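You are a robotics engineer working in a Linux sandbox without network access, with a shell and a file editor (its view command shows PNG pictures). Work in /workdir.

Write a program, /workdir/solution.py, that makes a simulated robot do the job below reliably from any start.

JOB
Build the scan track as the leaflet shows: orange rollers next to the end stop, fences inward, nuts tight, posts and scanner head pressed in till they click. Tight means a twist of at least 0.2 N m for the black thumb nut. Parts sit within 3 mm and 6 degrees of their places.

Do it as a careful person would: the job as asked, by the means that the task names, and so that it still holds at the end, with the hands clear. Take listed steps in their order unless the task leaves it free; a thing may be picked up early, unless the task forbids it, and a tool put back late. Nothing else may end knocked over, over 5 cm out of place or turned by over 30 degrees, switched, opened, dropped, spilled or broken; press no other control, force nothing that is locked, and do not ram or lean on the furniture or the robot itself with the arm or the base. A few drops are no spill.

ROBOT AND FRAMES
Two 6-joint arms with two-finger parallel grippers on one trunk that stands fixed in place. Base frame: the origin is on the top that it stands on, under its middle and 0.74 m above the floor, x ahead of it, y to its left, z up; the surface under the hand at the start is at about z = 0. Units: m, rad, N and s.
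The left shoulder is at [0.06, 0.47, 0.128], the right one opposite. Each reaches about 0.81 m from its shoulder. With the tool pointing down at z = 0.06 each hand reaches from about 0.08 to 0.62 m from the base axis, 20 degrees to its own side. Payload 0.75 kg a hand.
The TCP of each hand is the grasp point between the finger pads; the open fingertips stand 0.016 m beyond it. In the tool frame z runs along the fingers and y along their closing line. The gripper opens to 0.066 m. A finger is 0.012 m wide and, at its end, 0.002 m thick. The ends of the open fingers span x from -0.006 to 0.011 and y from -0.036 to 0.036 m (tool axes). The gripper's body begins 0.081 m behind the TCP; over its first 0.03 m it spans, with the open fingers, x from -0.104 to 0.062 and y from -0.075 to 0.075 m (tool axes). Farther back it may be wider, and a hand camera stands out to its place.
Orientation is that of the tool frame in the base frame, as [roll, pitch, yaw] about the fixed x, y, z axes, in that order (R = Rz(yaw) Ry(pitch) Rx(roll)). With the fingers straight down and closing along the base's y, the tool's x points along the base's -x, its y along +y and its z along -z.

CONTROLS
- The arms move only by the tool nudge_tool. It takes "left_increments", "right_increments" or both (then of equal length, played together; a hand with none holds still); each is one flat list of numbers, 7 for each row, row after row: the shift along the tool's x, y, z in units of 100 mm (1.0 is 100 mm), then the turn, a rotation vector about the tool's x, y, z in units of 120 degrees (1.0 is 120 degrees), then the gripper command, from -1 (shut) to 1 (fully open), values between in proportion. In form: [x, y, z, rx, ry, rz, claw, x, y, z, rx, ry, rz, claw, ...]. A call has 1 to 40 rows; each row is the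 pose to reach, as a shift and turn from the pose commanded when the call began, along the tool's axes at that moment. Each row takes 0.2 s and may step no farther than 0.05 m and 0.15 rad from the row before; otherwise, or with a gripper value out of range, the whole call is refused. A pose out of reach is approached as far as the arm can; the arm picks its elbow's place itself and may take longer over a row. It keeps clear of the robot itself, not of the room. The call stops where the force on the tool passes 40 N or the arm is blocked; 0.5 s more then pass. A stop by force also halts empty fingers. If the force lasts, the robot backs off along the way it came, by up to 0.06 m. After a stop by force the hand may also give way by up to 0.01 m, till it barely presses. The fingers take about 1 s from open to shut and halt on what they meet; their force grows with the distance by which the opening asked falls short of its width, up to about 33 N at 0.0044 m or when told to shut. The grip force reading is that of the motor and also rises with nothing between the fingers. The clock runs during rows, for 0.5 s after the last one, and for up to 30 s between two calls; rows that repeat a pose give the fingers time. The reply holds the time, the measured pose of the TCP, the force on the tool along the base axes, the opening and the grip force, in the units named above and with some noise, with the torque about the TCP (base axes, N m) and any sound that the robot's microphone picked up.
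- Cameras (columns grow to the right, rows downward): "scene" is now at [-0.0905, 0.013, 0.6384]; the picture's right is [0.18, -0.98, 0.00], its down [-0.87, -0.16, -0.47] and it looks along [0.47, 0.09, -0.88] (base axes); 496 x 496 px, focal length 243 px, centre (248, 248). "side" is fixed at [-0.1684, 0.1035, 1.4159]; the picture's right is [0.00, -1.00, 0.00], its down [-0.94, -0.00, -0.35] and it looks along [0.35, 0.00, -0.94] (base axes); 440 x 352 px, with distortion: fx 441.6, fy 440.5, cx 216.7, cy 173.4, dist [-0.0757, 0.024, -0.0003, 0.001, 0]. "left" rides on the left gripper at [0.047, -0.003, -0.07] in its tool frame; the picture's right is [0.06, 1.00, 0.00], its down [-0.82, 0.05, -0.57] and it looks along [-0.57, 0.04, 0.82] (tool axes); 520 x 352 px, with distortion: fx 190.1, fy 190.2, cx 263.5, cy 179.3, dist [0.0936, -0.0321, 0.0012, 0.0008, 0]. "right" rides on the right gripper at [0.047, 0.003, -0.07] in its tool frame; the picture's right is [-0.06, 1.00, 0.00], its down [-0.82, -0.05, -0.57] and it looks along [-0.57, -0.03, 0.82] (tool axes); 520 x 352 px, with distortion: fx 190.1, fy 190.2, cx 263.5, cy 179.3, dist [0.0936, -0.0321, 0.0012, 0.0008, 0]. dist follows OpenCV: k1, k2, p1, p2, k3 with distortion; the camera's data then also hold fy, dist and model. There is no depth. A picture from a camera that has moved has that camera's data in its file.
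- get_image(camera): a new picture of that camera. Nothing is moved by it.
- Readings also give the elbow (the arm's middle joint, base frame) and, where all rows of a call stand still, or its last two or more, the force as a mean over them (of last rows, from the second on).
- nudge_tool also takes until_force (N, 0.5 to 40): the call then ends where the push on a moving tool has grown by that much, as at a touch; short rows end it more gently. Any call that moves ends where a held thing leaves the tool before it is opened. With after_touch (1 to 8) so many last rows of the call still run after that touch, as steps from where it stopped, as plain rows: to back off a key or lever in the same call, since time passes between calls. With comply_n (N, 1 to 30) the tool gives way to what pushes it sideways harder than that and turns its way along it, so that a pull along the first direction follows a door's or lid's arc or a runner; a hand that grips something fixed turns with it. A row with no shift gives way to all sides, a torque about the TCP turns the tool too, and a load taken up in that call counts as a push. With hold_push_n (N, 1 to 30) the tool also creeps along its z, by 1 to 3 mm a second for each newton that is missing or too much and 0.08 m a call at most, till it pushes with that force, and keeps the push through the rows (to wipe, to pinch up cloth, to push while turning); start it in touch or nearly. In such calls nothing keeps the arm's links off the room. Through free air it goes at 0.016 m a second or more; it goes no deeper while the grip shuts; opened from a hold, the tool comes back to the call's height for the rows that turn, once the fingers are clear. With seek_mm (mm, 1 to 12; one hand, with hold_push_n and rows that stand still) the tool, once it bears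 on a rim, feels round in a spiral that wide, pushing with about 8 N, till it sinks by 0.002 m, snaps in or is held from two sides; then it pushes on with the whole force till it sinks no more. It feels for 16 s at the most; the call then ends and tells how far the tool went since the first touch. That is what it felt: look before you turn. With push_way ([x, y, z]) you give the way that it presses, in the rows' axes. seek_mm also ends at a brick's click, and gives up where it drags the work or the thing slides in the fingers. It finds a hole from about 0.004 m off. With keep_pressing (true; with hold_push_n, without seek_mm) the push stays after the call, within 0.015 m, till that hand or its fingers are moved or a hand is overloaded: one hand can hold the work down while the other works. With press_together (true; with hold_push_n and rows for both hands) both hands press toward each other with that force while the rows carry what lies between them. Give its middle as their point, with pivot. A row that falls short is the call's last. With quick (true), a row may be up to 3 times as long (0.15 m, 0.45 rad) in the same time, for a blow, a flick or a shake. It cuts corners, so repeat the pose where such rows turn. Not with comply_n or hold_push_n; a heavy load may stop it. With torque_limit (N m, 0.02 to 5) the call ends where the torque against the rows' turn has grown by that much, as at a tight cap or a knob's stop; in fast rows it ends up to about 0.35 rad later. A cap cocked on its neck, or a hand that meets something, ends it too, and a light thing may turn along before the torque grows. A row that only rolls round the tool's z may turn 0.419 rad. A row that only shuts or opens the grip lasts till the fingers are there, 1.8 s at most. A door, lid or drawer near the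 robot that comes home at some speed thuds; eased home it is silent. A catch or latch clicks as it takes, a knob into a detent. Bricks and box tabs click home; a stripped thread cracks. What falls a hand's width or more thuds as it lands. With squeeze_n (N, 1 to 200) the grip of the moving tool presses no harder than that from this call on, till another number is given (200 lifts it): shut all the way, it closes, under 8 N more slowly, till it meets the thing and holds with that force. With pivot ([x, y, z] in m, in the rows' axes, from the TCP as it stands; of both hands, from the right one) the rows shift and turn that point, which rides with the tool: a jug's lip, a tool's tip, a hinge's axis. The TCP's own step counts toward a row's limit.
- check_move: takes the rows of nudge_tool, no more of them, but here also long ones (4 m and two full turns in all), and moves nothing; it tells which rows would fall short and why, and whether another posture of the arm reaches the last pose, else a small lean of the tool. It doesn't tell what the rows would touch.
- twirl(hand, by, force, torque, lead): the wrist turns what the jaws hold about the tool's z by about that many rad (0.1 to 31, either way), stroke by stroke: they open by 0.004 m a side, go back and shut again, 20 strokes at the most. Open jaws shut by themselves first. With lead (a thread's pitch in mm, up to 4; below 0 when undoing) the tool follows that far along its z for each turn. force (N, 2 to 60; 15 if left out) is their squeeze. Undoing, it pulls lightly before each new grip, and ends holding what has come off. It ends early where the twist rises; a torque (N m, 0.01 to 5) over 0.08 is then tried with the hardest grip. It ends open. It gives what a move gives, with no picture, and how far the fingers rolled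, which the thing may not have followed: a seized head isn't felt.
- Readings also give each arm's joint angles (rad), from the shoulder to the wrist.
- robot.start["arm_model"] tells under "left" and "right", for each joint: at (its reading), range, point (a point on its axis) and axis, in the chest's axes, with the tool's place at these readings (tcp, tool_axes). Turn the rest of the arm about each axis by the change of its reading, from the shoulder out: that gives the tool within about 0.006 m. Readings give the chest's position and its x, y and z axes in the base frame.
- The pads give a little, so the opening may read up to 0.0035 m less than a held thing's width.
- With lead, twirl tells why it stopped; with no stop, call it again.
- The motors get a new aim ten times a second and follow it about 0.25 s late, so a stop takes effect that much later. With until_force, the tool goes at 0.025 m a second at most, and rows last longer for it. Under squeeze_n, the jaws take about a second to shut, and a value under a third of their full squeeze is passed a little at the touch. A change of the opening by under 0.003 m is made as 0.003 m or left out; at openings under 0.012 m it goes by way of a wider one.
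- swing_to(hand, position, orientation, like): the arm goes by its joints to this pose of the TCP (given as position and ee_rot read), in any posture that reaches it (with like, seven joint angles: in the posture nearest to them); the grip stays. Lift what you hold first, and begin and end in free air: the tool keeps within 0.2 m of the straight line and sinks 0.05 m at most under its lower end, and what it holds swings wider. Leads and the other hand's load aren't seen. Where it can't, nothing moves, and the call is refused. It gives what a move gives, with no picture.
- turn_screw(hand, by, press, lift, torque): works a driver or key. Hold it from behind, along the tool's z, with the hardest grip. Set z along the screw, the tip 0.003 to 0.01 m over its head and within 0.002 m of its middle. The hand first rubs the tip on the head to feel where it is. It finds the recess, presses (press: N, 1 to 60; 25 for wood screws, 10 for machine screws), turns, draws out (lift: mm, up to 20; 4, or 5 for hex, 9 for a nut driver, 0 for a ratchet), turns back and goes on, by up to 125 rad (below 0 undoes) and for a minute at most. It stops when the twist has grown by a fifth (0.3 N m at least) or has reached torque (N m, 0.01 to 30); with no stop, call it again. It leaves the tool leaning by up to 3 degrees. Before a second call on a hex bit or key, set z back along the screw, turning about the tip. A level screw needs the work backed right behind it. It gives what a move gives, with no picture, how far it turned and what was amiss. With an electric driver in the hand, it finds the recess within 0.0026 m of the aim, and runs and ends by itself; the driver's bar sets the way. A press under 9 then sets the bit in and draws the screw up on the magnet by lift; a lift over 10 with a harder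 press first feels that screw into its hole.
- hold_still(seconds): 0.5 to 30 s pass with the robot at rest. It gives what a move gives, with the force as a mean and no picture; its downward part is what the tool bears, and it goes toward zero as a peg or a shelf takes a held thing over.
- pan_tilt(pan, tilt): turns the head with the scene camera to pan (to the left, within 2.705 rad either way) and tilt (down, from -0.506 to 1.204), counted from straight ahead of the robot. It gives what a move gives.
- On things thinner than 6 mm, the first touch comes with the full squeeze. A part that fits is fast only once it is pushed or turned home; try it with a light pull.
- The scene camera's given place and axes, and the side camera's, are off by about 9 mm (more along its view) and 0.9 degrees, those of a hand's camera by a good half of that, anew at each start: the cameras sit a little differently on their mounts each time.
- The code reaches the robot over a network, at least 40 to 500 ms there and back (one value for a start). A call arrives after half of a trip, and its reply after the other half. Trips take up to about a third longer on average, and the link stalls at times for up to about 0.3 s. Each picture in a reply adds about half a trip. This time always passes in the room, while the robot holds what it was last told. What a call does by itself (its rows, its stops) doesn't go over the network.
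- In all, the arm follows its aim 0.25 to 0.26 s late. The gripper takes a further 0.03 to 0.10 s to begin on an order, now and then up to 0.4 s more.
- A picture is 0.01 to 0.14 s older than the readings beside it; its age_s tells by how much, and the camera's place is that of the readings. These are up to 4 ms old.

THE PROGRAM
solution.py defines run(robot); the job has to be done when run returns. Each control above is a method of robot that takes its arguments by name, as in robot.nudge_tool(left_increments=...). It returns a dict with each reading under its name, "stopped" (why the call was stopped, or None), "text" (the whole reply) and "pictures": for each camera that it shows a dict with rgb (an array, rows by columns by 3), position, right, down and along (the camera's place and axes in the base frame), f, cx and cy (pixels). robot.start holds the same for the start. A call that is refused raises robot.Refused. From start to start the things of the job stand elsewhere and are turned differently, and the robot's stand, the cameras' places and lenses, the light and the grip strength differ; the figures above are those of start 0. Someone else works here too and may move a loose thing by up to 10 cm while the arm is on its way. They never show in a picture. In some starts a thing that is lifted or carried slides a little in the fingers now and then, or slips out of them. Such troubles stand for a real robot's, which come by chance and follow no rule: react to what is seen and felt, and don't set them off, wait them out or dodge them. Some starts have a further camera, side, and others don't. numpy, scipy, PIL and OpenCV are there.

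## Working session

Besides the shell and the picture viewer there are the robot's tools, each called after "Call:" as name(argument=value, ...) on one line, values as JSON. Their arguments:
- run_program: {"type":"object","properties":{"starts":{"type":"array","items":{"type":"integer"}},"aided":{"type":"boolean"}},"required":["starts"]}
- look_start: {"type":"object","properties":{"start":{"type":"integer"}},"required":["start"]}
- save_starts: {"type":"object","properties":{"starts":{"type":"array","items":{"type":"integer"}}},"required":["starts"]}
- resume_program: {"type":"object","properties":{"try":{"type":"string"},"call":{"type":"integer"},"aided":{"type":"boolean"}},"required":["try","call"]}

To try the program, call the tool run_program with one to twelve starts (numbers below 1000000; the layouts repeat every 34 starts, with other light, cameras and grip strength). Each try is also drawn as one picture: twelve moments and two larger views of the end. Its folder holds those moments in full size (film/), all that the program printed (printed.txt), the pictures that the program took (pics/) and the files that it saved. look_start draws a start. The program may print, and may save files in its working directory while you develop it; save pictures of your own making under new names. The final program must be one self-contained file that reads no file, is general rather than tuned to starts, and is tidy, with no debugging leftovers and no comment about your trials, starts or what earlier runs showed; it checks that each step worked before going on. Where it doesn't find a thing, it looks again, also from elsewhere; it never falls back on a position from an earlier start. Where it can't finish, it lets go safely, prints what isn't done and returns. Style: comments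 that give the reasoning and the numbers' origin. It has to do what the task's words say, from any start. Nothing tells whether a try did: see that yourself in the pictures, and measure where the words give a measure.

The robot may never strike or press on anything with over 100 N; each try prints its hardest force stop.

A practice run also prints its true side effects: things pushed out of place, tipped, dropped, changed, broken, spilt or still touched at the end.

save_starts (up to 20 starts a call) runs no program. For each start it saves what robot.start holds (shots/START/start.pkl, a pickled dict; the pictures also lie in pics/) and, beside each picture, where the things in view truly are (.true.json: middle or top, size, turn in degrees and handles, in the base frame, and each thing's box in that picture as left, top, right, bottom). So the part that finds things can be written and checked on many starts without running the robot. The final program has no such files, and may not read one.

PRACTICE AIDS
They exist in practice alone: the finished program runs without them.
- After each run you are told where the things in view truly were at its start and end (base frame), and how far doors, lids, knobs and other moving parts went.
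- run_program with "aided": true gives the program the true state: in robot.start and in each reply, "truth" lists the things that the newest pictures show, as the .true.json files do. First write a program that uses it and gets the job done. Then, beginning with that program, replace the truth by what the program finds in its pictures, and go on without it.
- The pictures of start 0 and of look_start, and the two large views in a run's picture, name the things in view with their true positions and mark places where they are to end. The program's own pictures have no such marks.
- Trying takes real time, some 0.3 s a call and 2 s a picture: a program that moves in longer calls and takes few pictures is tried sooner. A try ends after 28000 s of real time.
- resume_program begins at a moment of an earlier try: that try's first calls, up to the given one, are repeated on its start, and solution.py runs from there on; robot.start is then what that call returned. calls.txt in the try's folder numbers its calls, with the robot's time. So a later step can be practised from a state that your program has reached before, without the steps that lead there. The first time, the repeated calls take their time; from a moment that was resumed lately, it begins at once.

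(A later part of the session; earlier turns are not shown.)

Call:
run_program(starts=[69,36,41,46,61,66,67,34,84,58,99,6])

```text
start 69: the program ran to its end; ended at 1672 s after 1054 calls; force stops 0; side effects: none; picture: runs/021_start69/film.png
truly, at the start (base frame, m): track frame middle [0.227, 0.225, 0.03], turned -10.0 degrees; steel roller middle [0.278, 0.54, 0.024], turned 180.0 degrees; steel roller middle [0.368, 0.54, 0.024], turned 0.0 degrees; steel roller middle [0.416, 0.54, 0.024], turned 180.0 degrees; steel roller middle [0.506, 0.54, 0.024], turned 0.0 degrees; steel roller middle [0.554, 0.54, 0.024], turned 180.0 degrees; brake roller middle [0.322, 0.54, 0.024], turned 0.0 degrees; brake roller middle [0.46, 0.54, 0.024], turned 0.0 degrees; end stop middle [0.643, -0.113, 0.033], turned 63.0 degrees; guide rail middle [0.499, 0.202, 0.015], turned -93.0 degrees; guide rail middle [0.566, 0.255, 0.015], turned -90.0 degrees; arch beam middle [0.384, -0.1, 0.008], turned -90.0 degrees; black thumb nut middle [0.15, 0.007, 0.007], turned 91.0 degrees; black thumb nut middle [0.236, -0.045, 0.007], turned 53.0 degrees; black thumb nut middle [0.244, 0.035, 0.007], turned 98.0 degrees; black thumb nut middle [0.337, 0.025, 0.007], turned 93.0 degrees
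truly, at the end (base frame, m): track frame middle [0.227, 0.226, 0.03], turned -10.0 degrees; steel roller middle [0.164, 0.235, 0.038], turned -10.0 degrees; steel roller middle [0.117, 0.243, 0.038], turned 171.0 degrees; steel roller middle [0.07, 0.251, 0.038], turned -10.0 degrees; steel roller middle [0.26, 0.219, 0.038], turned 170.0 degrees; steel roller middle [0.212, 0.228, 0.038], turned -10.0 degrees; brake roller middle [0.354, 0.203, 0.038], turned 170.0 degrees; brake roller middle [0.306, 0.212, 0.038], turned 170.0 degrees; end stop middle [0.393, 0.198, 0.04], turned 170.0 degrees; guide rail middle [0.2, 0.152, 0.06], turned -10.0 degrees; guide rail middle [0.225, 0.303, 0.06], turned 170.0 degrees; arch beam middle [0.211, 0.229, 0.155], turned 80.0 degrees; black thumb nut middle [0.107, 0.323, 0.058], turned -161.0 degrees; black thumb nut middle [0.343, 0.283, 0.058], turned -62.0 degrees; black thumb nut middle [0.318, 0.133, 0.058], turned 179.0 degrees; black thumb nut middle [0.081, 0.173, 0.058], turned -145.0 degrees
the scan track is built

start 36: the program ran to its end; ended at 1479 s after 894 calls; force stops 0; side effects: none; picture: runs/021_start36/film.png
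truly, at the start (base frame, m): track frame middle [0.331, -0.05, 0.03], turned -98.0 degrees; steel roller middle [0.278, 0.24, 0.024], turned 180.0 degrees; steel roller middle [0.368, 0.24, 0.024], turned 0.0 degrees; steel roller middle [0.416, 0.24, 0.024], turned 180.0 degrees; steel roller middle [0.506, 0.24, 0.024], turned 0.0 degrees; steel roller middle [0.554, 0.24, 0.024], turned 180.0 degrees; brake roller middle [0.322, 0.24, 0.024], turned 0.0 degrees; brake roller middle [0.46, 0.24, 0.024], turned 0.0 degrees; end stop middle [0.615, -0.461, 0.033], turned 4.0 degrees; guide rail middle [0.519, -0.088, 0.015], turned -91.0 degrees; guide rail middle [0.566, -0.045, 0.015], turned -90.0 degrees; arch beam middle [0.412, -0.557, 0.008], turned 173.0 degrees; black thumb nut middle [0.223, -0.307, 0.007], turned 161.0 degrees; black thumb nut middle [0.391, -0.367, 0.007], turned 98.0 degrees; black thumb nut middle [0.32, -0.311, 0.007], turned 73.0 degrees; black thumb nut middle [0.292, -0.388, 0.007], turned 78.0 degrees
truly, at the end (base frame, m): track frame middle [0.331, -0.05, 0.03], turned -98.0 degrees; steel roller middle [0.347, 0.059, 0.038], turned -98.0 degrees; steel roller middle [0.333, -0.036, 0.038], turned 82.0 degrees; steel roller middle [0.341, 0.011, 0.038], turned -98.0 degrees; steel roller middle [0.354, 0.107, 0.038], turned 82.0 degrees; steel roller middle [0.326, -0.083, 0.038], turned -98.0 degrees; brake roller middle [0.319, -0.131, 0.038], turned 82.0 degrees; brake roller middle [0.312, -0.179, 0.038], turned -98.0 degrees; end stop middle [0.306, -0.217, 0.04], turned 82.0 degrees; guide rail middle [0.258, -0.024, 0.06], turned -98.0 degrees; guide rail middle [0.409, -0.046, 0.06], turned 82.0 degrees; arch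 beam middle [0.334, -0.035, 0.155], turned -9.0 degrees; black thumb nut middle [0.275, 0.094, 0.058], turned -100.0 degrees; black thumb nut middle [0.24, -0.143, 0.058], turned -73.0 degrees; black thumb nut middle [0.39, -0.165, 0.058], turned -39.0 degrees; black thumb nut middle [0.425, 0.072, 0.058], turned 94.0 degrees
the scan track is built

start 41: the program ran to its end; ended at 1725 s after 985 calls; force stops 0; side effects: none; picture: runs/021_start41/film.png
truly, at the start (base frame, m): track frame middle [0.333, 0.011, 0.03], turned -92.0 degrees; steel roller middle [0.278, 0.29, 0.024], turned 180.0 degrees; steel roller middle [0.368, 0.29, 0.024], turned 0.0 degrees; steel roller middle [0.416, 0.29, 0.024], turned 180.0 degrees; steel roller middle [0.506, 0.29, 0.024], turned 0.0 degrees; steel roller middle [0.554, 0.29, 0.024], turned 180.0 degrees; brake roller middle [0.322, 0.29, 0.024], turned 0.0 degrees; brake roller middle [0.46, 0.29, 0.024], turned 0.0 degrees; end stop middle [0.594, -0.391, 0.033], turned 17.0 degrees; guide rail middle [0.499, 0.014, 0.015], turned -94.0 degrees; guide rail middle [0.552, -0.001, 0.015], turned -90.0 degrees; arch beam middle [0.403, -0.39, 0.008], turned -96.0 degrees; black thumb nut middle [0.109, -0.146, 0.007], turned 18.0 degrees; black thumb nut middle [0.112, -0.323, 0.007], turned -17.0 degrees; black thumb nut middle [0.343, -0.219, 0.007], turned -132.0 degrees; black thumb nut middle [0.21, -0.257, 0.007], turned -153.0 degrees
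truly, at the end (base frame, m): track frame middle [0.333, 0.011, 0.03], turned -92.0 degrees; steel roller middle [0.332, -0.022, 0.038], turned -92.0 degrees; steel roller middle [0.336, 0.074, 0.038], turned 88.0 degrees; steel roller middle [0.338, 0.122, 0.038], turned -92.0 degrees; steel roller middle [0.339, 0.171, 0.038], turned 88.0 degrees; steel roller middle [0.332, 0.027, 0.038], turned -92.0 degrees; brake roller middle [0.331, -0.07, 0.038], turned 88.0 degrees; brake roller middle [0.328, -0.118, 0.038], turned -92.0 degrees; end stop middle [0.328, -0.158, 0.04], turned -92.0 degrees; guide rail middle [0.258, 0.028, 0.06], turned -92.0 degrees; guide rail middle [0.41, 0.024, 0.06], turned 88.0 degrees; arch beam middle [0.335, 0.027, 0.155], turned 178.0 degrees; black thumb nut middle [0.406, -0.096, 0.058], turned 172.0 degrees; black thumb nut middle [0.414, 0.144, 0.058], turned 88.0 degrees; black thumb nut middle [0.254, -0.091, 0.058], turned 9.0 degrees; black thumb nut middle [0.262, 0.149, 0.058], turned 116.0 degrees
the scan track is built

start 46: the program ran to its end; ended at 1606 s after 883 calls; force stops 0; side effects: none; picture: runs/021_start46/film.png
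truly, at the start (base frame, m): track frame middle [0.23, 0.007, 0.03], turned -94.0 degrees; steel roller middle [0.178, 0.29, 0.024], turned -180.0 degrees; steel roller middle [0.268, 0.29, 0.024], turned 0.0 degrees; steel roller middle [0.316, 0.29, 0.024], turned -180.0 degrees; steel roller middle [0.406, 0.29, 0.024], turned 0.0 degrees; steel roller middle [0.454, 0.29, 0.024], turned -180.0 degrees; brake roller middle [0.222, 0.29, 0.024], turned 0.0 degrees; brake roller middle [0.36, 0.29, 0.024], turned 0.0 degrees; end stop middle [0.502, -0.331, 0.033], turned -3.0 degrees; guide rail middle [0.412, 0.001, 0.015], turned -93.0 degrees; guide rail middle [0.466, 0.005, 0.015], turned -90.0 degrees; arch beam middle [0.294, -0.394, 0.008], turned -95.0 degrees; black thumb nut middle [0.025, -0.204, 0.007], turned -66.0 degrees; black thumb nut middle [-0.002, -0.32, 0.007], turned 159.0 degrees; black thumb nut middle [0.199, -0.291, 0.007], turned 73.0 degrees; black thumb nut middle [0.175, -0.369, 0.007], turned 19.0 degrees
truly, at the end (base frame, m): track frame middle [0.229, 0.008, 0.03], turned -94.0 degrees; steel roller middle [0.234, 0.07, 0.038], turned -94.0 degrees; steel roller middle [0.231, 0.023, 0.038], turned 86.0 degrees; steel roller middle [0.227, -0.025, 0.038], turned -94.0 degrees; steel roller middle [0.241, 0.166, 0.038], turned 86.0 degrees; steel roller middle [0.237, 0.118, 0.038], turned -94.0 degrees; brake roller middle [0.223, -0.073, 0.038], turned -94.0 degrees; brake roller middle [0.221, -0.121, 0.038], turned -94.0 degrees; end stop middle [0.218, -0.161, 0.04], turned -93.0 degrees; guide rail middle [0.154, 0.027, 0.06], turned -94.0 degrees; guide rail middle [0.306, 0.017, 0.06], turned 86.0 degrees;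 arch beam middle [0.23, 0.023, 0.155], turned 176.0 degrees; black thumb nut middle [0.162, 0.147, 0.058], turned 122.0 degrees; black thumb nut middle [0.147, -0.092, 0.058], turned -109.0 degrees; black thumb nut middle [0.314, 0.137, 0.058], turned -24.0 degrees; black thumb nut middle [0.298, -0.102, 0.057], turned 126.0 degrees
the scan track is built

start 61: the program ran to its end; ended at 1934 s after 942 calls; force stops 0; side effects: none; picture: runs/021_start61/film.png
truly, at the start (base frame, m): track frame middle [0.354, -0.043, 0.03], turned -89.0 degrees; steel roller middle [0.278, 0.24, 0.024], turned 180.0 degrees; steel roller middle [0.368, 0.24, 0.024], turned 0.0 degrees; steel roller middle [0.416, 0.24, 0.024], turned 180.0 degrees; steel roller middle [0.506, 0.24, 0.024], turned 0.0 degrees; steel roller middle [0.554, 0.24, 0.024], turned 180.0 degrees; brake roller middle [0.322, 0.24, 0.024], turned 0.0 degrees; brake roller middle [0.46, 0.24, 0.024], turned 0.0 degrees; end stop middle [0.589, -0.438, 0.033], turned 165.0 degrees; guide rail middle [0.515, -0.028, 0.015], turned -91.0 degrees; guide rail middle [0.562, -0.037, 0.015], turned -91.0 degrees; arch beam middle [0.409, -0.432, 0.008], turned -93.0 degrees; black thumb nut middle [0.177, -0.212, 0.007], turned -136.0 degrees; black thumb nut middle [0.274, -0.345, 0.007], turned -180.0 degrees; black thumb nut middle [0.267, -0.266, 0.007], turned 73.0 degrees; black thumb nut middle [0.341, -0.374, 0.007], turned -22.0 degrees
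truly, at the end (base frame, m): track frame middle [0.354, -0.043, 0.03], turned -89.0 degrees; steel roller middle [0.351, 0.116, 0.038], turned -88.0 degrees; steel roller middle [0.352, 0.019, 0.038], turned 91.0 degrees; steel roller middle [0.355, -0.029, 0.038], turned -89.0 degrees; steel roller middle [0.353, 0.067, 0.038], turned 91.0 degrees; steel roller middle [0.355, -0.076, 0.038], turned -89.0 degrees; brake roller middle [0.358, -0.172, 0.038], turned -89.0 degrees; brake roller middle [0.356, -0.124, 0.038], turned -89.0 degrees; end stop middle [0.358, -0.212, 0.04], turned 91.0 degrees; guide rail middle [0.278, -0.029, 0.06], turned -88.0 degrees; guide rail middle [0.43, -0.026, 0.06], turned 91.0 degrees; arch beam middle [0.355, -0.027, 0.155], turned -179.0 degrees; black thumb nut middle [0.433, -0.147, 0.058], turned -38.0 degrees; black thumb nut middle [0.428, 0.093, 0.058], turned -176.0 degrees; black thumb nut middle [0.281, -0.15, 0.058], turned -170.0 degrees; black thumb nut middle [0.276, 0.09, 0.058], turned 29.0 degrees
a rail is not where it was; trying again
a beam is not where it was; trying again
the scan track is built

start 66: the program ran to its end; ended at 2180 s after 982 calls; force stops 0; side effects: none; picture: runs/021_start66/film.png
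truly, at the start (base frame, m): track frame middle [0.35, -0.06, 0.03], turned -90.0 degrees; steel roller middle [0.278, 0.24, 0.024], turned -180.0 degrees; steel roller middle [0.368, 0.24, 0.024], turned 0.0 degrees; steel roller middle [0.416, 0.24, 0.024], turned -180.0 degrees; steel roller middle [0.506, 0.24, 0.024], turned 0.0 degrees; steel roller middle [0.554, 0.24, 0.024], turned -180.0 degrees; brake roller middle [0.322, 0.24, 0.024], turned 0.0 degrees; brake roller middle [0.46, 0.24, 0.024], turned 0.0 degrees; end stop middle [0.682, -0.401, 0.033], turned -29.0 degrees; guide rail middle [0.51, -0.083, 0.015], turned -91.0 degrees; guide rail middle [0.559, -0.024, 0.015], turned -90.0 degrees; arch beam middle [0.399, -0.383, 0.008], turned -86.0 degrees; black thumb nut middle [0.179, -0.18, 0.007], turned -78.0 degrees; black thumb nut middle [0.243, -0.29, 0.007], turned 10.0 degrees; black thumb nut middle [0.298, -0.344, 0.007], turned 110.0 degrees; black thumb nut middle [0.192, -0.361, 0.007], turned -57.0 degrees
truly, at the end (base frame, m): track frame middle [0.35, -0.06, 0.03], turned -90.0 degrees; steel roller middle [0.35, 0.099, 0.038], turned -90.0 degrees; steel roller middle [0.351, -0.092, 0.038], turned -90.0 degrees; steel roller middle [0.349, -0.045, 0.038], turned -90.0 degrees; steel roller middle [0.349, 0.003, 0.038], turned 90.0 degrees; steel roller middle [0.35, 0.051, 0.038], turned -90.0 degrees; brake roller middle [0.35, -0.141, 0.038], turned -90.0 degrees; brake roller middle [0.35, -0.19, 0.038], turned -90.0 degrees; end stop middle [0.351, -0.229, 0.04], turned -90.0 degrees; guide rail middle [0.275, -0.044, 0.06], turned -90.0 degrees; guide rail middle [0.427, -0.045, 0.06], turned 90.0 degrees;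 arch beam middle [0.35, -0.045, 0.155], turned 0.0 degrees; black thumb nut middle [0.274, 0.075, 0.058], turned -175.0 degrees; black thumb nut middle [0.274, -0.165, 0.058], turned -121.0 degrees; black thumb nut middle [0.426, 0.075, 0.058], turned 36.0 degrees; black thumb nut middle [0.426, -0.165, 0.058], turned 88.0 degrees
no clear way for the left arm; trying again
no clear way for the left arm; trying again
a scanner head is not where it was; trying again
no hand can reach the scanner head as needed; trying again
no hand can reach the scanner head as needed; trying again
no hand can reach the scanner head as needed; trying again
no hand can reach the scanner head as needed; trying again
no hand can reach the scanner head as needed; trying again
stopped: no hand can reach the scanner head as needed. Not done: scanner head

start 67: the program ran to its end; ended at 1970 s after 1077 calls; force stops 0; side effects: none; picture: runs/021_start67/film.png
truly, at the start (base frame, m): track frame middle [0.312, 0.104, 0.03], turned -86.0 degrees; steel roller middle [0.278, 0.39, 0.024], turned 180.0 degrees; steel roller middle [0.368, 0.39, 0.024], turned 0.0 degrees; steel roller middle [0.416, 0.39, 0.024], turned 180.0 degrees; steel roller middle [0.506, 0.39, 0.024], turned 0.0 degrees; steel roller middle [0.554, 0.39, 0.024], turned 180.0 degrees; brake roller middle [0.322, 0.39, 0.024], turned 0.0 degrees; brake roller middle [0.46, 0.39, 0.024], turned 0.0 degrees; end stop middle [0.598, -0.254, 0.033], turned 10.0 degrees; guide rail middle [0.496, 0.121, 0.015], turned -83.0 degrees; guide rail middle [0.564, 0.118, 0.015], turned -90.0 degrees; arch beam middle [0.387, -0.227, 0.008], turned -85.0 degrees; black thumb nut middle [0.216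, -0.133, 0.007], turned -117.0 degrees; black thumb nut middle [0.142, -0.174, 0.007], turned -73.0 degrees; black thumb nut middle [0.27, -0.156, 0.007], turned 116.0 degrees; black thumb nut middle [0.237, -0.22, 0.007], turned -68.0 degrees
truly, at the end (base frame, m): track frame middle [0.31, 0.105, 0.03], turned -86.0 degrees; steel roller middle [0.313, 0.072, 0.038], turned -86.0 degrees; steel roller middle [0.303, 0.216, 0.038], turned 94.0 degrees; steel roller middle [0.299, 0.264, 0.038], turned -86.0 degrees; steel roller middle [0.306, 0.168, 0.038], turned 94.0 degrees; steel roller middle [0.31, 0.12, 0.038], turned -86.0 degrees; brake roller middle [0.316, 0.025, 0.038], turned 94.0 degrees; brake roller middle [0.321, -0.024, 0.038], turned 94.0 degrees; end stop middle [0.323, -0.063, 0.04], turned -86.0 degrees; guide rail middle [0.234, 0.114, 0.06], turned -86.0 degrees; guide rail middle [0.384, 0.126, 0.06], turned 94.0 degrees; arch beam middle [0.309, 0.121, 0.155], turned 4.0 degrees; black thumb nut middle [0.394, 0.007, 0.058], turned 77.0 degrees; black thumb nut middle [0.224, 0.234, 0.058], turned -58.0 degrees; black thumb nut middle [0.242, -0.005, 0.058], turned 132.0 degrees; black thumb nut middle [0.376, 0.246, 0.058], turned 40.0 degrees
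a end stop is not where it was; trying again
the end stop is not seen in the fingers; trying again
the scan track is built

start 34: the program ran to its end; ended at 1664 s after 879 calls; force stops 0; side effects: none; picture: runs/021_start34/film.png
truly, at the start (base frame, m): track frame middle [0.235, 0.196, 0.03], turned -180.0 degrees; steel roller middle [0.278, 0.44, 0.024], turned -180.0 degrees; steel roller middle [0.368, 0.44, 0.024], turned 0.0 degrees; steel roller middle [0.416, 0.44, 0.024], turned -180.0 degrees; steel roller middle [0.506, 0.44, 0.024], turned 0.0 degrees; steel roller middle [0.554, 0.44, 0.024], turned -180.0 degrees; brake roller middle [0.322, 0.44, 0.024], turned 0.0 degrees; brake roller middle [0.46, 0.44, 0.024], turned 0.0 degrees; end stop middle [0.573, -0.184, 0.033], turned -1.0 degrees; guide rail middle [0.469, 0.107, 0.015], turned -86.0 degrees; guide rail middle [0.528, 0.113, 0.015], turned -88.0 degrees; arch beam middle [0.406, -0.197, 0.008], turned -84.0 degrees; black thumb nut middle [0.207, -0.054, 0.007], turned -62.0 degrees; black thumb nut middle [0.205, -0.135, 0.007], turned 141.0 degrees; black thumb nut middle [0.348, -0.028, 0.007], turned 139.0 degrees; black thumb nut middle [0.267, -0.176, 0.007], turned 81.0 degrees
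truly, at the end (base frame, m): track frame middle [0.234, 0.196, 0.03], turned -180.0 degrees; steel roller middle [0.394, 0.197, 0.038], turned -180.0 degrees; steel roller middle [0.346, 0.198, 0.038], turned 0.0 degrees; steel roller middle [0.298, 0.197, 0.038], turned -180.0 degrees; steel roller middle [0.25, 0.197, 0.038], turned 0.0 degrees; steel roller middle [0.202, 0.197, 0.038], turned -180.0 degrees; brake roller middle [0.153, 0.197, 0.038], turned 0.0 degrees; brake roller middle [0.105, 0.197, 0.038], turned 0.0 degrees; end stop middle [0.065, 0.196, 0.04], turned 1.0 degrees; guide rail middle [0.249, 0.272, 0.06], turned -180.0 degrees; guide rail middle [0.25, 0.12, 0.06], turned 0.0 degrees; arch beam middle [0.25, 0.197, 0.155], turned 90.0 degrees; black thumb nut middle [0.369, 0.273, 0.058], turned 13.0 degrees; black thumb nut middle [0.13, 0.12, 0.058], turned -113.0 degrees; black thumb nut middle [0.129, 0.272, 0.058], turned -33.0 degrees; black thumb nut middle [0.37, 0.121, 0.058], turned -139.0 degrees
the scan track is built

start 84: the program ran to its end; ended at 1639 s after 935 calls; force stops 0; side effects: none; picture: runs/021_start84/film.png
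truly, at the start (base frame, m): track frame middle [0.36, 0.159, 0.03], turned -89.0 degrees; steel roller middle [0.278, 0.44, 0.024], turned -180.0 degrees; steel roller middle [0.368, 0.44, 0.024], turned 0.0 degrees; steel roller middle [0.416, 0.44, 0.024], turned -180.0 degrees; steel roller middle [0.506, 0.44, 0.024], turned 0.0 degrees; steel roller middle [0.554, 0.44, 0.024], turned -180.0 degrees; brake roller middle [0.322, 0.44, 0.024], turned 0.0 degrees; brake roller middle [0.46, 0.44, 0.024], turned 0.0 degrees; end stop middle [0.542, -0.194, 0.033], turned 16.0 degrees; guide rail middle [0.521, 0.152, 0.015], turned -90.0 degrees; guide rail middle [0.566, 0.155, 0.015], turned -90.0 degrees; arch beam middle [0.405, -0.222, 0.008], turned -91.0 degrees; black thumb nut middle [0.159, -0.003, 0.007], turned 71.0 degrees; black thumb nut middle [0.171, -0.126, 0.007], turned -157.0 degrees; black thumb nut middle [0.251, -0.071, 0.007], turned 53.0 degrees; black thumb nut middle [0.205, -0.2, 0.007], turned -72.0 degrees
truly, at the end (base frame, m): track frame middle [0.358, 0.159, 0.03], turned -89.0 degrees; steel roller middle [0.359, 0.127, 0.038], turned -89.0 degrees; steel roller middle [0.358, 0.175, 0.038], turned 91.0 degrees; steel roller middle [0.356, 0.318, 0.038], turned -88.0 degrees; steel roller middle [0.357, 0.271, 0.038], turned 92.0 degrees; steel roller middle [0.358, 0.223, 0.038], turned -89.0 degrees; brake roller middle [0.361, 0.079, 0.038], turned 92.0 degrees; brake roller middle [0.362, 0.03, 0.038], turned 91.0 degrees; end stop middle [0.363, -0.009, 0.04], turned 91.0 degrees; guide rail middle [0.282, 0.172, 0.06], turned -89.0 degrees; guide rail middle [0.433, 0.176, 0.06], turned 91.0 degrees; arch beam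 middle [0.358, 0.175, 0.155], turned 2.0 degrees; black thumb nut middle [0.431, 0.296, 0.058], turned -27.0 degrees; black thumb nut middle [0.285, 0.052, 0.058], turned -7.0 degrees; black thumb nut middle [0.279, 0.292, 0.058], turned -168.0 degrees; black thumb nut middle [0.437, 0.056, 0.058], turned 25.0 degrees
a beam is not where it was; trying again
the scan track is built

start 58: the program ran to its end; ended at 331 s after 94 calls; force stops 0; side effects: none; picture: runs/021_start58/film.png
truly, at the start (base frame, m): track frame middle [0.349, 0.152, 0.03], turned -93.0 degrees; steel roller middle [0.278, 0.44, 0.024], turned -180.0 degrees; steel roller middle [0.368, 0.44, 0.024], turned 0.0 degrees; steel roller middle [0.416, 0.44, 0.024], turned -180.0 degrees; steel roller middle [0.506, 0.44, 0.024], turned 0.0 degrees; steel roller middle [0.554, 0.44, 0.024], turned -180.0 degrees; brake roller middle [0.322, 0.44, 0.024], turned 0.0 degrees; brake roller middle [0.46, 0.44, 0.024], turned 0.0 degrees; end stop middle [0.629, -0.15, 0.033], turned -119.0 degrees; guide rail middle [0.526, 0.184, 0.015], turned -90.0 degrees; guide rail middle [0.566, 0.155, 0.015], turned -90.0 degrees; arch beam middle [0.537, -0.344, 0.008], turned 8.0 degrees; black thumb nut middle [0.182, -0.094, 0.007], turned 164.0 degrees; black thumb nut middle [0.124, -0.204, 0.007], turned 16.0 degrees; black thumb nut middle [0.303, -0.087, 0.007], turned 90.0 degrees; black thumb nut middle [0.326, -0.17, 0.007], turned -101.0 degrees
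truly, at the end (base frame, m): track frame middle [0.349, 0.152, 0.03], turned -93.0 degrees; steel roller middle [0.278, 0.44, 0.024], turned -180.0 degrees; steel roller middle [0.368, 0.44, 0.024], turned 0.0 degrees; steel roller middle [0.416, 0.44, 0.024], turned -180.0 degrees; steel roller middle [0.506, 0.44, 0.024], turned 0.0 degrees; steel roller middle [0.554, 0.44, 0.024], turned -180.0 degrees; brake roller middle [0.322, 0.44, 0.024], turned 0.0 degrees; brake roller middle [0.46, 0.44, 0.024], turned 0.0 degrees; end stop middle [0.629, -0.15, 0.033], turned -119.0 degrees; guide rail middle [0.526, 0.184, 0.015], turned -90.0 degrees; guide rail middle [0.566, 0.155, 0.015], turned -90.0 degrees; arch beam middle [0.537, -0.344, 0.008], turned 8.0 degrees; black thumb nut middle [0.182, -0.094, 0.007], turned 164.0 degrees; black thumb nut middle [0.124, -0.204, 0.007], turned 16.0 degrees; black thumb nut middle [0.303, -0.087, 0.007], turned 90.0 degrees; black thumb nut middle [0.326, -0.17, 0.007], turned -101.0 degrees
the right arm could not be calibrated; trying again
no hand can reach the steel roller as needed; trying again
no hand can reach the steel roller as needed; trying again
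no hand can reach the steel roller as needed; trying again
no hand can reach the steel roller as needed; trying again
no hand can reach the steel roller as needed; trying again
no hand can reach the steel roller as needed; trying again
stopped: no hand can reach the steel roller as needed. Not done: steel roller, steel roller, steel roller, steel roller, steel roller, orange roller, orange roller, end stop, rail, rail, nut, nut, nut, nut, post, post, beam, scanner head

start 99: the program ran to its end; ended at 1661 s after 956 calls; force stops 2, the hardest at 40 N; side effects: none; picture: runs/021_start99/film.png
truly, at the start (base frame, m): track frame middle [0.355, 0.056, 0.03], turned -89.0 degrees; steel roller middle [0.278, 0.34, 0.024], turned -180.0 degrees; steel roller middle [0.368, 0.34, 0.024], turned 0.0 degrees; steel roller middle [0.416, 0.34, 0.024], turned -180.0 degrees; steel roller middle [0.506, 0.34, 0.024], turned 0.0 degrees; steel roller middle [0.554, 0.34, 0.024], turned -180.0 degrees; brake roller middle [0.322, 0.34, 0.024], turned 0.0 degrees; brake roller middle [0.46, 0.34, 0.024], turned 0.0 degrees; end stop middle [0.611, -0.301, 0.033], turned 6.0 degrees; guide rail middle [0.523, 0.071, 0.015], turned -91.0 degrees; guide rail middle [0.566, 0.055, 0.015], turned -90.0 degrees; arch beam middle [0.582, -0.441, 0.008], turned -174.0 degrees; black thumb nut middle [0.157, -0.079, 0.007], turned 81.0 degrees; black thumb nut middle [0.323, -0.165, 0.007], turned -51.0 degrees; black thumb nut middle [0.253, -0.247, 0.007], turned -20.0 degrees; black thumb nut middle [0.421, -0.191, 0.007], turned 76.0 degrees
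truly, at the end (base frame, m): track frame middle [0.353, 0.057, 0.03], turned -89.0 degrees; steel roller middle [0.355, 0.024, 0.038], turned -89.0 degrees; steel roller middle [0.354, 0.071, 0.038], turned -89.0 degrees; steel roller middle [0.353, 0.119, 0.038], turned 91.0 degrees; steel roller middle [0.351, 0.168, 0.038], turned -89.0 degrees; steel roller middle [0.35, 0.216, 0.038], turned 92.0 degrees; brake roller middle [0.355, -0.024, 0.038], turned 91.0 degrees; brake roller middle [0.356, -0.072, 0.038], turned -89.0 degrees; end stop middle [0.357, -0.112, 0.04], turned -89.0 degrees; guide rail middle [0.277, 0.07, 0.06], turned -89.0 degrees; guide rail middle [0.43, 0.073, 0.06], turned 91.0 degrees; arch beam middle [0.353, 0.072, 0.155], turned 1.0 degrees; black thumb nut middle [0.426, 0.193, 0.058], turned -34.0 degrees; black thumb nut middle [0.432, -0.047, 0.058], turned 42.0 degrees; black thumb nut middle [0.274, 0.19, 0.058], turned -150.0 degrees; black thumb nut middle [0.28, -0.05, 0.058], turned 112.0 degrees
a nut is not where it was; trying again
the scan track is built

start 6: the program ran to its end; ended at 1786 s after 933 calls; force stops 0; side effects: none; picture: runs/021_start6/film.png
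truly, at the start (base frame, m): track frame middle [0.326, 0.057, 0.03], turned -90.0 degrees; steel roller middle [0.278, 0.34, 0.024], turned -180.0 degrees; steel roller middle [0.368, 0.34, 0.024], turned 0.0 degrees; steel roller middle [0.416, 0.34, 0.024], turned -180.0 degrees; steel roller middle [0.506, 0.34, 0.024], turned 0.0 degrees; steel roller middle [0.554, 0.34, 0.024], turned -180.0 degrees; brake roller middle [0.322, 0.34, 0.024], turned 0.0 degrees; brake roller middle [0.46, 0.34, 0.024], turned 0.0 degrees; end stop middle [0.62, -0.266, 0.033], turned 111.0 degrees; guide rail middle [0.503, 0.032, 0.015], turned -93.0 degrees; guide rail middle [0.558, 0.055, 0.015], turned -89.0 degrees; arch beam middle [0.314, -0.418, 0.008], turned -174.0 degrees; black thumb nut middle [0.204, -0.207, 0.007], turned 69.0 degrees; black thumb nut middle [0.14, -0.277, 0.007], turned -33.0 degrees; black thumb nut middle [0.208, -0.16, 0.007], turned -83.0 degrees; black thumb nut middle [0.268, -0.257, 0.007], turned 71.0 degrees
truly, at the end (base frame, m): track frame middle [0.326, 0.057, 0.03], turned -89.0 degrees; steel roller middle [0.326, 0.168, 0.038], turned -90.0 degrees; steel roller middle [0.325, 0.024, 0.038], turned -90.0 degrees; steel roller middle [0.325, 0.217, 0.038], turned -89.0 degrees; steel roller middle [0.326, 0.072, 0.038], turned -89.0 degrees; steel roller middle [0.325, 0.12, 0.038], turned 90.0 degrees; brake roller middle [0.326, -0.024, 0.038], turned 91.0 degrees; brake roller middle [0.329, -0.072, 0.038], turned -89.0 degrees; end stop middle [0.329, -0.111, 0.04], turned 90.0 degrees; guide rail middle [0.25, 0.071, 0.06], turned -90.0 degrees; guide rail middle [0.401, 0.073, 0.06], turned 91.0 degrees; arch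 beam middle [0.327, 0.072, 0.155], turned 0.0 degrees; black thumb nut middle [0.403, -0.047, 0.058], turned 154.0 degrees; black thumb nut middle [0.401, 0.193, 0.058], turned 28.0 degrees; black thumb nut middle [0.251, -0.049, 0.058], turned 12.0 degrees; black thumb nut middle [0.249, 0.191, 0.058], turned 163.0 degrees
the right arm was stopped on its way: stopped in row 6 (right hand): the held thing left the tool; the commanded pose is now the measured one; trying again
the right arm cannot reach on in a straight line; trying again
the scan track is built
```

```bash
cd /workdir
cut -c1-210 runs/021_start58/dev.log | head -120
```

```text
#6   detect frame 1 (382.3 162.4 4.1|yaw 86.9 tilt 0.6) 0.20
#6   detect leaflet 1 (625.9 129.6 3.5|yaw -1.6 tilt 30.0) 0.22
#6   detect tray 1 (430.6 465.5 0.3|yaw 180.0 tilt 0.4) 0.32
#6   detect stand 1 (484.4 -186.0 0.4|yaw 176.4 tilt 0.3) 0.44
#6   detect rail 2 (547.2 186.9 -0.7|yaw -90.4 tilt 0.3) 0.40 (592.1 157.1 0.2|yaw -92.1 tilt 0.2) 0.33
#6   detect end stop 1 (657.6 -157.7 -0.4|yaw 60.0 tilt 0.1) 0.36
#6   detect beam 1 (555.4 -355.4 -1.0|yaw -173.0 tilt 0.3) 0.46
#6   detect nut 4 (126.9 -207.3 0.0|yaw -132.6 tilt 0.0) 0.53 (313.8 -87.9 -0.2|yaw -64.0 tilt 0.0) 0.51 (335.3 -173.8 0.2|yaw -179.1 tilt 0.0) 0.49 (187.3 -94.9 -0.2|yaw -97.6 tilt 0.0) 0.47
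#8   fit frame (356.8 166.3 16.0|yaw 87.1 tilt 5.0) moved [2.6 25.8 11.7|-5.1 -1.2 0.1] sd [0.3 0.1 0.3|0.2 0.1 0.1] score 0.27 [0.27 0.34 0.45] col 0.79
#10   fit frame (347.5 148.2 0.9|yaw 86.5 tilt 2.5) moved [-16.1 33.9 -3.2|1.4 -1.3 -0.4] sd [0.2 0.3 0.7|0.5 0.4 0.1] score 0.24 [0.24 0.32 0.25] col 0.61
#12   fit frame (353.5 183.9 8.9|yaw 86.7 tilt 3.1) moved [20.0 30.0 4.4|-2.2 -2.0 -0.2] sd [0.2 0.4 0.4|0.1 0.1 0.1] score 0.36 [0.36 0.48 0.57] col 0.49
#14   fit frame (362.7 187.9 6.3|yaw 87.9 tilt 0.7) moved [14.2 0.5 1.3|-0.3 0.7 0.6] sd [0.2 0.1 0.3|0.2 0.1 0.1] score 0.40 [0.4  0.57 0.46] col 0.47
#16   fit frame (356.1 177.5 6.3|yaw 87.2 tilt 0.4) moved [-2.3 2.3 1.3|0.1 -0.4 -0.1] sd [0.2 0.4 0.4|0.2 0.2 0.1] score 0.34 [0.34 0.4  0.39] col 0.49
#18   fit frame (357.5 178.1 5.6|yaw 87.8 tilt 0.2) moved [-0.4 -0.0 0.6|0.2 -0.0 0.2] sd [0.2 0.2 0.3|0.1 0.1 0.1] score 0.41 [0.43 0.41 0.49] col 0.57
#20   fit frame (357.1 177.5 4.8|yaw 87.8 tilt 0.0) moved [-0.5 0.3 -0.2|0.0 -0.0 0.1] sd [0.4 0.2 0.3|0.2 0.1 0.1] score 0.38 [0.38 0.48 0.43] col 0.65
#22   fit frame (357.5 178.2 4.8|yaw 87.8 tilt 0.0) moved [0.4 -0.1 -0.2|-0.0 0.0 0.1] sd [0.1 0.1 0.2|0.1 0.1 0.0] score 0.41 [0.41 0.56 0.49] col 0.51
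#24   fit frame (357.6 177.7 4.9|yaw 87.7 tilt 0.1) moved [-0.1 -0.1 -0.1|-0.0 0.0 0.0] sd [0.2 0.2 0.4|0.3 0.2 0.1] score 0.42 [0.42 0.53 0.46] col 0.70
#26   fit frame (357.4 177.5 5.2|yaw 87.7 tilt 0.1) moved [-0.2 0.1 0.2|0.1 -0.0 0.0] sd [0.3 0.2 0.4|0.2 0.1 0.1] score 0.35 [0.35 0.42 0.41] col 0.59
#29   fit frame (362.8 167.7 12.7|yaw 84.8 tilt 1.0) moved [-9.8 -5.7 7.7|-1.0 0.0 -2.9] sd [0.2 0.1 0.2|0.2 0.1 0.1] score 0.16 [0.16 0.33 0.32] col 0.92
#31   fit frame (362.9 147.2 13.2|yaw 84.9 tilt 1.3) moved [-30.3 -6.5 8.2|-1.2 -0.4 -2.8] sd [0.2 0.2 0.3|0.3 0.1 0.1] score 0.31 [0.31 0.34 0.28] col 0.99
#33   fit frame (326.5 182.4 10.4|yaw 87.4 tilt 2.0) moved [13.0 23.6 5.4|0.0 -2.0 1.3] sd [0.3 0.2 0.3|0.3 0.2 0.1] score 0.23 [0.23 0.37 0.37] col 0.74
#35   fit frame (325.7 199.7 12.9|yaw 87.3 tilt 1.9) moved [30.2 25.5 7.9|1.0 -1.7 1.2] sd [0.3 0.2 0.5|0.3 0.2 0.1] score 0.18 [0.18 0.41 0.29] col 0.87
#37   fit frame (323.0 175.4 7.6|yaw 87.2 tilt 1.8) moved [5.7 26.5 2.6|0.4 -1.7 1.1] sd [0.3 0.2 0.3|0.2 0.2 0.1] score 0.24 [0.24 0.32 0.39] col 0.91
#37 TROUBLE the right arm could not be calibrated
#40   detect frame 1
#40   detect leaflet 1 (625.6 129.5 3.6|yaw -1.6 tilt 30.0) 0.22
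#40   detect tray 1 (430.6 465.4 0.3|yaw -180.0 tilt 0.3) 0.31
#40   detect stand 1 (484.8 -186.2 0.1|yaw 179.5 tilt 0.1) 0.44
#40   detect rail 2 (549.0 186.7 -2.5|yaw -91.2 tilt 0.2) 0.40 (592.0 157.4 0.2|yaw -92.0 tilt 0.2) 0.33
#40   detect end stop 1 (661.3 -159.0 -0.9|yaw 60.3 tilt 0.2) 0.36
#40   detect beam 1 (555.1 -355.3 -0.9|yaw -172.8 tilt 0.3) 0.45
#40   detect nut 4 (126.9 -207.3 0.1|yaw 56.5 tilt 0.0) 0.55 (335.4 -173.9 0.2|yaw 122.0 tilt 0.0) 0.50 (312.7 -87.7 0.2|yaw 28.5 tilt 0.0) 0.47 (186.8 -94.7 -0.0|yaw -103.9 tilt 0.0) 0.47
#42   detect frame 1
#44   detect frame 1 (360.0 156.8 12.5|yaw -92.5 tilt 2.1) 0.35
#46   fit frame (347.3 138.3 4.9|yaw -93.9 tilt 0.1) moved [19.2 -12.1 -6.9|-1.8 -0.9 -1.4] sd [0.1 0.1 0.2|0.2 0.1 0.0] score 0.57 [0.57 0.63 0.67] col 0.63
#48   fit frame (348.8 147.7 8.6|yaw -92.9 tilt 1.3) moved [9.6 -10.4 3.6|0.7 1.1 -0.0] sd [0.4 0.4 0.8|0.3 0.4 0.1] score 0.47 [0.5  0.47 0.57] col 0.67
#50   fit frame (355.3 154.0 2.2|yaw -91.9 tilt 0.7) moved [-0.0 0.3 -2.8|0.5 0.5 0.1] sd [0.6 0.4 0.5|0.3 0.1 0.1] score 0.48 [0.48 0.58 0.57] col 0.74
#52   fit frame (354.5 152.7 5.3|yaw -91.9 tilt 0.2) moved [1.0 -0.3 0.3|0.2 0.1 0.0] sd [0.1 0.1 0.2|0.2 0.1 0.0] score 0.51 [0.51 0.57 0.6 ] col 0.64
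#54   fit frame (354.7 153.2 5.1|yaw -91.9 tilt 0.1) moved [0.2 -0.3 0.1|-0.1 -0.1 0.0] sd [0.2 0.1 0.2|0.1 0.1 0.0] score 0.55 [0.55 0.55 0.65] col 0.91
#56   fit frame (355.3 153.3 5.0|yaw -91.9 tilt 0.1) moved [0.0 0.3 -0.0|0.1 0.0 0.0] sd [0.2 0.3 0.3|0.1 0.1 0.1] score 0.50 [0.54 0.5  0.55] col 0.82
#58   fit frame (354.7 153.2 5.1|yaw -91.9 tilt 0.1) moved [0.1 -0.3 0.1|-0.1 0.0 0.0] sd [0.1 0.1 0.1|0.1 0.1 0.0] score 0.42 [0.49 0.42 0.56] col 0.72
#60   fit frame (355.3 152.8 4.9|yaw -91.9 tilt 0.0) moved [0.4 0.3 -0.1|0.0 -0.0 -0.0] sd [0.3 0.2 0.4|0.2 0.1 0.1] score 0.48 [0.48 0.5  0.59] col 0.76
#63   fit frame (357.2 147.3 9.7|yaw -95.7 tilt 1.4) moved [5.9 2.3 4.7|1.0 -0.9 -3.8] sd [0.2 0.1 0.2|0.2 0.1 0.0] score 0.48 [0.48 0.52 0.53] col 0.85
#65   fit frame (342.7 149.9 5.4|yaw -92.5 tilt 1.2) moved [-0.3 -6.6 0.4|-0.6 -1.1 0.4] sd [0.1 0.2 0.3|0.2 0.2 0.1] score 0.49 [0.49 0.57 0.52] col 0.65
#67   fit frame (355.1 149.4 4.3|yaw -93.0 tilt 0.3) moved [0.8 6.9 -0.7|-0.0 -0.3 0.1] sd [0.2 0.1 0.2|0.1 0.1 0.1] score 0.44 [0.44 0.45 0.53] col 0.72
#69   fit frame (348.7 149.6 5.2|yaw -93.0 tilt 0.1) moved [0.7 -0.7 0.2|-0.1 0.0 -0.1] sd [0.2 0.3 0.3|0.1 0.1 0.1] score 0.44 [0.47 0.44 0.46] col 0.87
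#71   fit frame (349.2 149.7 4.9|yaw -92.9 tilt 0.0) moved [0.5 -0.3 -0.1|0.0 -0.0 0.0] sd [0.2 0.4 0.3|0.1 0.1 0.1] score 0.44 [0.48 0.44 0.47] col 0.64
#73   fit frame (350.3 150.1 5.3|yaw -92.8 tilt 0.2) moved [0.2 0.6 0.3|0.1 -0.2 0.1] sd [0.1 0.1 0.1|0.1 0.1 0.0] score 0.50 [0.5  0.52 0.59] col 0.85
#75   fit frame (349.8 150.3 5.0|yaw -92.8 tilt 0.1) moved [0.3 -0.0 -0.0|0.0 -0.1 0.0] sd [0.1 0.1 0.2|0.1 0.1 0.0] score 0.49 [0.49 0.56 0.57] col 0.92
#77   fit frame (350.2 150.0 5.3|yaw -92.8 tilt 0.1) moved [0.6 0.5 0.3|0.0 -0.1 0.0] sd [0.1 0.2 0.2|0.1 0.1 0.1] score 0.41 [0.5  0.41 0.55] col 0.79
#80   fit frame (347.7 152.6 25.9|yaw -92.9 tilt 0.8) moved [-1.8 -2.1 20.9|0.6 0.4 -0.1] sd [0.5 1.2 1.6|0.4 0.4 0.2] score 0.51 [0.55 0.51 0.53] col 0.89
#82   detect leaflet 1 (596.2 128.9 5.4|yaw 0.2 tilt 29.6) 0.37
#82   detect tray 1 (404.2 439.2 2.0|yaw 179.6 tilt 1.1) 0.24
#82   detect stand 1 (469.5 -180.6 0.4|yaw 1.0 tilt 0.0) 0.50
#82   detect rail 2 (526.2 184.0 -0.4|yaw -90.7 tilt 0.1) 0.41 (569.9 153.0 -0.4|yaw -91.7 tilt 0.1) 0.35
#82   detect end stop 1 (633.8 -153.1 -1.0|yaw 60.9 tilt 0.2) 0.36
#82   detect beam 1 (535.6 -344.8 0.7|yaw -172.7 tilt 0.3) 0.51
#82   detect nut 4 (124.4 -204.1 0.0|yaw -179.3 tilt 0.0) 0.53 (181.9 -94.1 -0.2|yaw 133.2 tilt 0.0) 0.46 (326.0 -170.6 -0.0|yaw 161.4 tilt 0.0) 0.46 (304.4 -87.2 -0.1|yaw -89.7 tilt 0.0) 0.43
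#84   fit scanner head (469.5 -180.9 21.0|yaw 1.0 tilt 1.2) moved [0.0 -0.2 0.6|0.1 -1.2 -0.0] sd [0.5 0.5 2.2|1.2 1.3 4.0] score 0.57 [0.57 0.7  0.47] col 0.95
#86   fit scanner head (469.4 -180.8 19.7|yaw 1.0 tilt 0.7) moved [-0.2 0.1 -1.4|-0.1 0.5 -0.0] sd [0.8 0.9 2.0|1.1 1.0 4.7] score 0.62 [0.62 0.62 0.54] col 0.89
#86 CHECKPOINT steel roller real 549 s
#86 PLAN steel roller left cost 0.0 final True (265.9 451.7 30.8|yaw 89.6 tilt 178.9) (336.1 118.4 44.0|yaw 177.2 tilt 180.0)
#89   fit steel roller (280.1 439.7 23.6|yaw -90.2 tilt 0.6) moved [0.0 14.2 -1.1|-0.0 -0.7 0.1] sd [0.1 0.1 0.3|0.4 0.3 0.1] score 0.59 [0.59 0.72 0.67] col 0.69
#89 TROUBLE no hand can reach the steel roller as needed
#89 PLAN steel roller left cost 0.0 final True (357.9 451.1 31.7|yaw 89.6 tilt 178.9) (336.1 118.4 44.0|yaw 177.2 tilt 180.0)
#91   fit steel roller (370.8 439.3 23.8|yaw -90.2 tilt 0.7) moved [-0.2 12.9 -1.8|-0.0 -0.5 0.2] sd [0.1 0.1 0.4|0.4 0.3 0.1] score 0.62 [0.67 0.62 0.65] col 0.75
#91 TROUBLE no hand can reach the steel roller as needed
#91 PLAN steel roller left cost 0.0 final True (495.9 450.1 33.1|yaw 89.6 tilt 178.9) (336.1 118.4 44.0|yaw 177.2 tilt 180.0)
#93   fit steel roller (508.8 438.3 24.0|yaw -90.1 tilt 0.8) moved [-0.2 12.9 -3.0|-0.0 -0.4 0.2] sd [0.1 0.1 0.4|0.4 0.3 0.1] score 0.63 [0.67 0.63 0.67] col 0.77
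#93 TROUBLE no hand can reach the steel roller as needed
#93 TROUBLE no hand can reach the steel roller as needed
#93 TROUBLE no hand can reach the steel roller as needed
#93 TROUBLE no hand can reach the steel roller as needed
#93 TROUBLE no hand can reach the steel roller as needed
#94 END real 843 s
```

```bash
cd /workdir && grep -n "CHECKPOINT scanner" runs/021_start66/dev.log; sed -n '/CHECKPOINT scanner/,$p' runs/021_start66/dev.log | cut -c1-200 | head -150
```

```text
755:#964 CHECKPOINT scanner head real 2774 s
#964 CHECKPOINT scanner head real 2774 s
#964 PLAN scanner head left cost 10.8 final True (362.3 196.4 72.0|yaw -80.9 tilt 132.0) (350.9 -47.4 187.3|yaw 164.5 tilt 135.1)
#967   fit scanner head (355.7 165.7 68.0|yaw -125.0 tilt 95.3) moved [1.9 8.8 -7.6|2.9 2.3 0.0] sd [0.8 0.3 0.4|0.7 0.5 4.0] score 0.18 [0.24 0.18 0.28] col 0.07
#967   fit scanner head (355.7 165.7 68.0|yaw -125.0 tilt 95.3) moved [1.9 8.8 -7.6|2.9 2.3 0.0] sd [0.8 0.3 0.4|0.7 0.5 4.0] score 0.18 [0.24 0.18 0.28] col 0.07
#967 TROUBLE a scanner head is not where it was
#969   fit scanner head (361.3 168.8 73.6|yaw 137.0 tilt 86.1) moved [-4.2 3.3 -5.2|4.5 -7.0 0.0] sd [2.0 0.5 0.1|0.8 0.5 4.0] score 0.11 [0.21 0.11 0.42] col 0.00
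#969   detect scanner head 2
#969   detect scanner head 2
#971   fit scanner head (364.2 173.4 72.7|yaw -125.4 tilt 94.9) moved [-3.8 0.0 -0.9|-0.5 2.1 0.0] sd [2.8 0.7 0.6|1.7 1.5 4.0] score 0.14 [0.28 0.14 0.27] col 0.00
#971   detect scanner head 2
#971   detect scanner head 2 (294.7 -49.9 78.7|yaw 0.5 tilt 88.5) 0.18
#974   fit scanner head (294.7 -49.9 78.7|yaw 0.5 tilt 88.5) moved [0.0 0.0 0.0|-0.0 -0.0 -0.0] sd [6.2 6.7 5.4|3.4 3.2 8.0] score 0.00 [0. 0. 0.] col 0.30
#977   fit scanner head (364.1 165.9 68.3|yaw -120.6 tilt 96.3) moved [1.0 0.4 -8.1|4.2 3.2 -0.0] sd [2.6 0.6 0.2|0.9 0.7 4.0] score 0.15 [0.26 0.15 0.42] col 0.00
#977   detect scanner head 2
#977   detect scanner head 2 (347.4 45.6 97.7|yaw 0.4 tilt 92.1) 0.17
#979   fit scanner head (324.7 28.4 80.1|yaw -0.7 tilt 92.1) moved [16.8 16.5 23.8|0.3 0.0 0.0] sd [3.1 0.5 0.3|1.3 1.2 8.0] score 0.35 [0.35 0.58 0.27] col 0.00
#979 PLAN scanner head left cost 16.1 final True (302.7 30.1 83.2|yaw 25.0 tilt 129.7) (350.6 -47.3 186.9|yaw 164.5 tilt 130.1)
#981   fit scanner head (315.7 33.1 74.2|yaw 3.6 tilt 99.7) moved [5.6 -4.9 9.1|-5.6 7.6 -0.1] sd [0.8 0.4 0.2|0.7 0.6 4.0] score 0.40 [0.42 0.4  0.32] col 0.09
#981   fit scanner head (315.7 33.1 74.2|yaw 3.6 tilt 99.7) moved [5.6 -4.9 9.1|-5.6 7.6 -0.1] sd [0.8 0.4 0.2|0.7 0.6 4.0] score 0.40 [0.42 0.4  0.32] col 0.09
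#981 TROUBLE no hand can reach the scanner head as needed
#981 TROUBLE no hand can reach the scanner head as needed
#981 TROUBLE no hand can reach the scanner head as needed
#981 TROUBLE no hand can reach the scanner head as needed
#981 TROUBLE no hand can reach the scanner head as needed
#981 TROUBLE no hand can reach the scanner head as needed
#982 END real 2914 s
```

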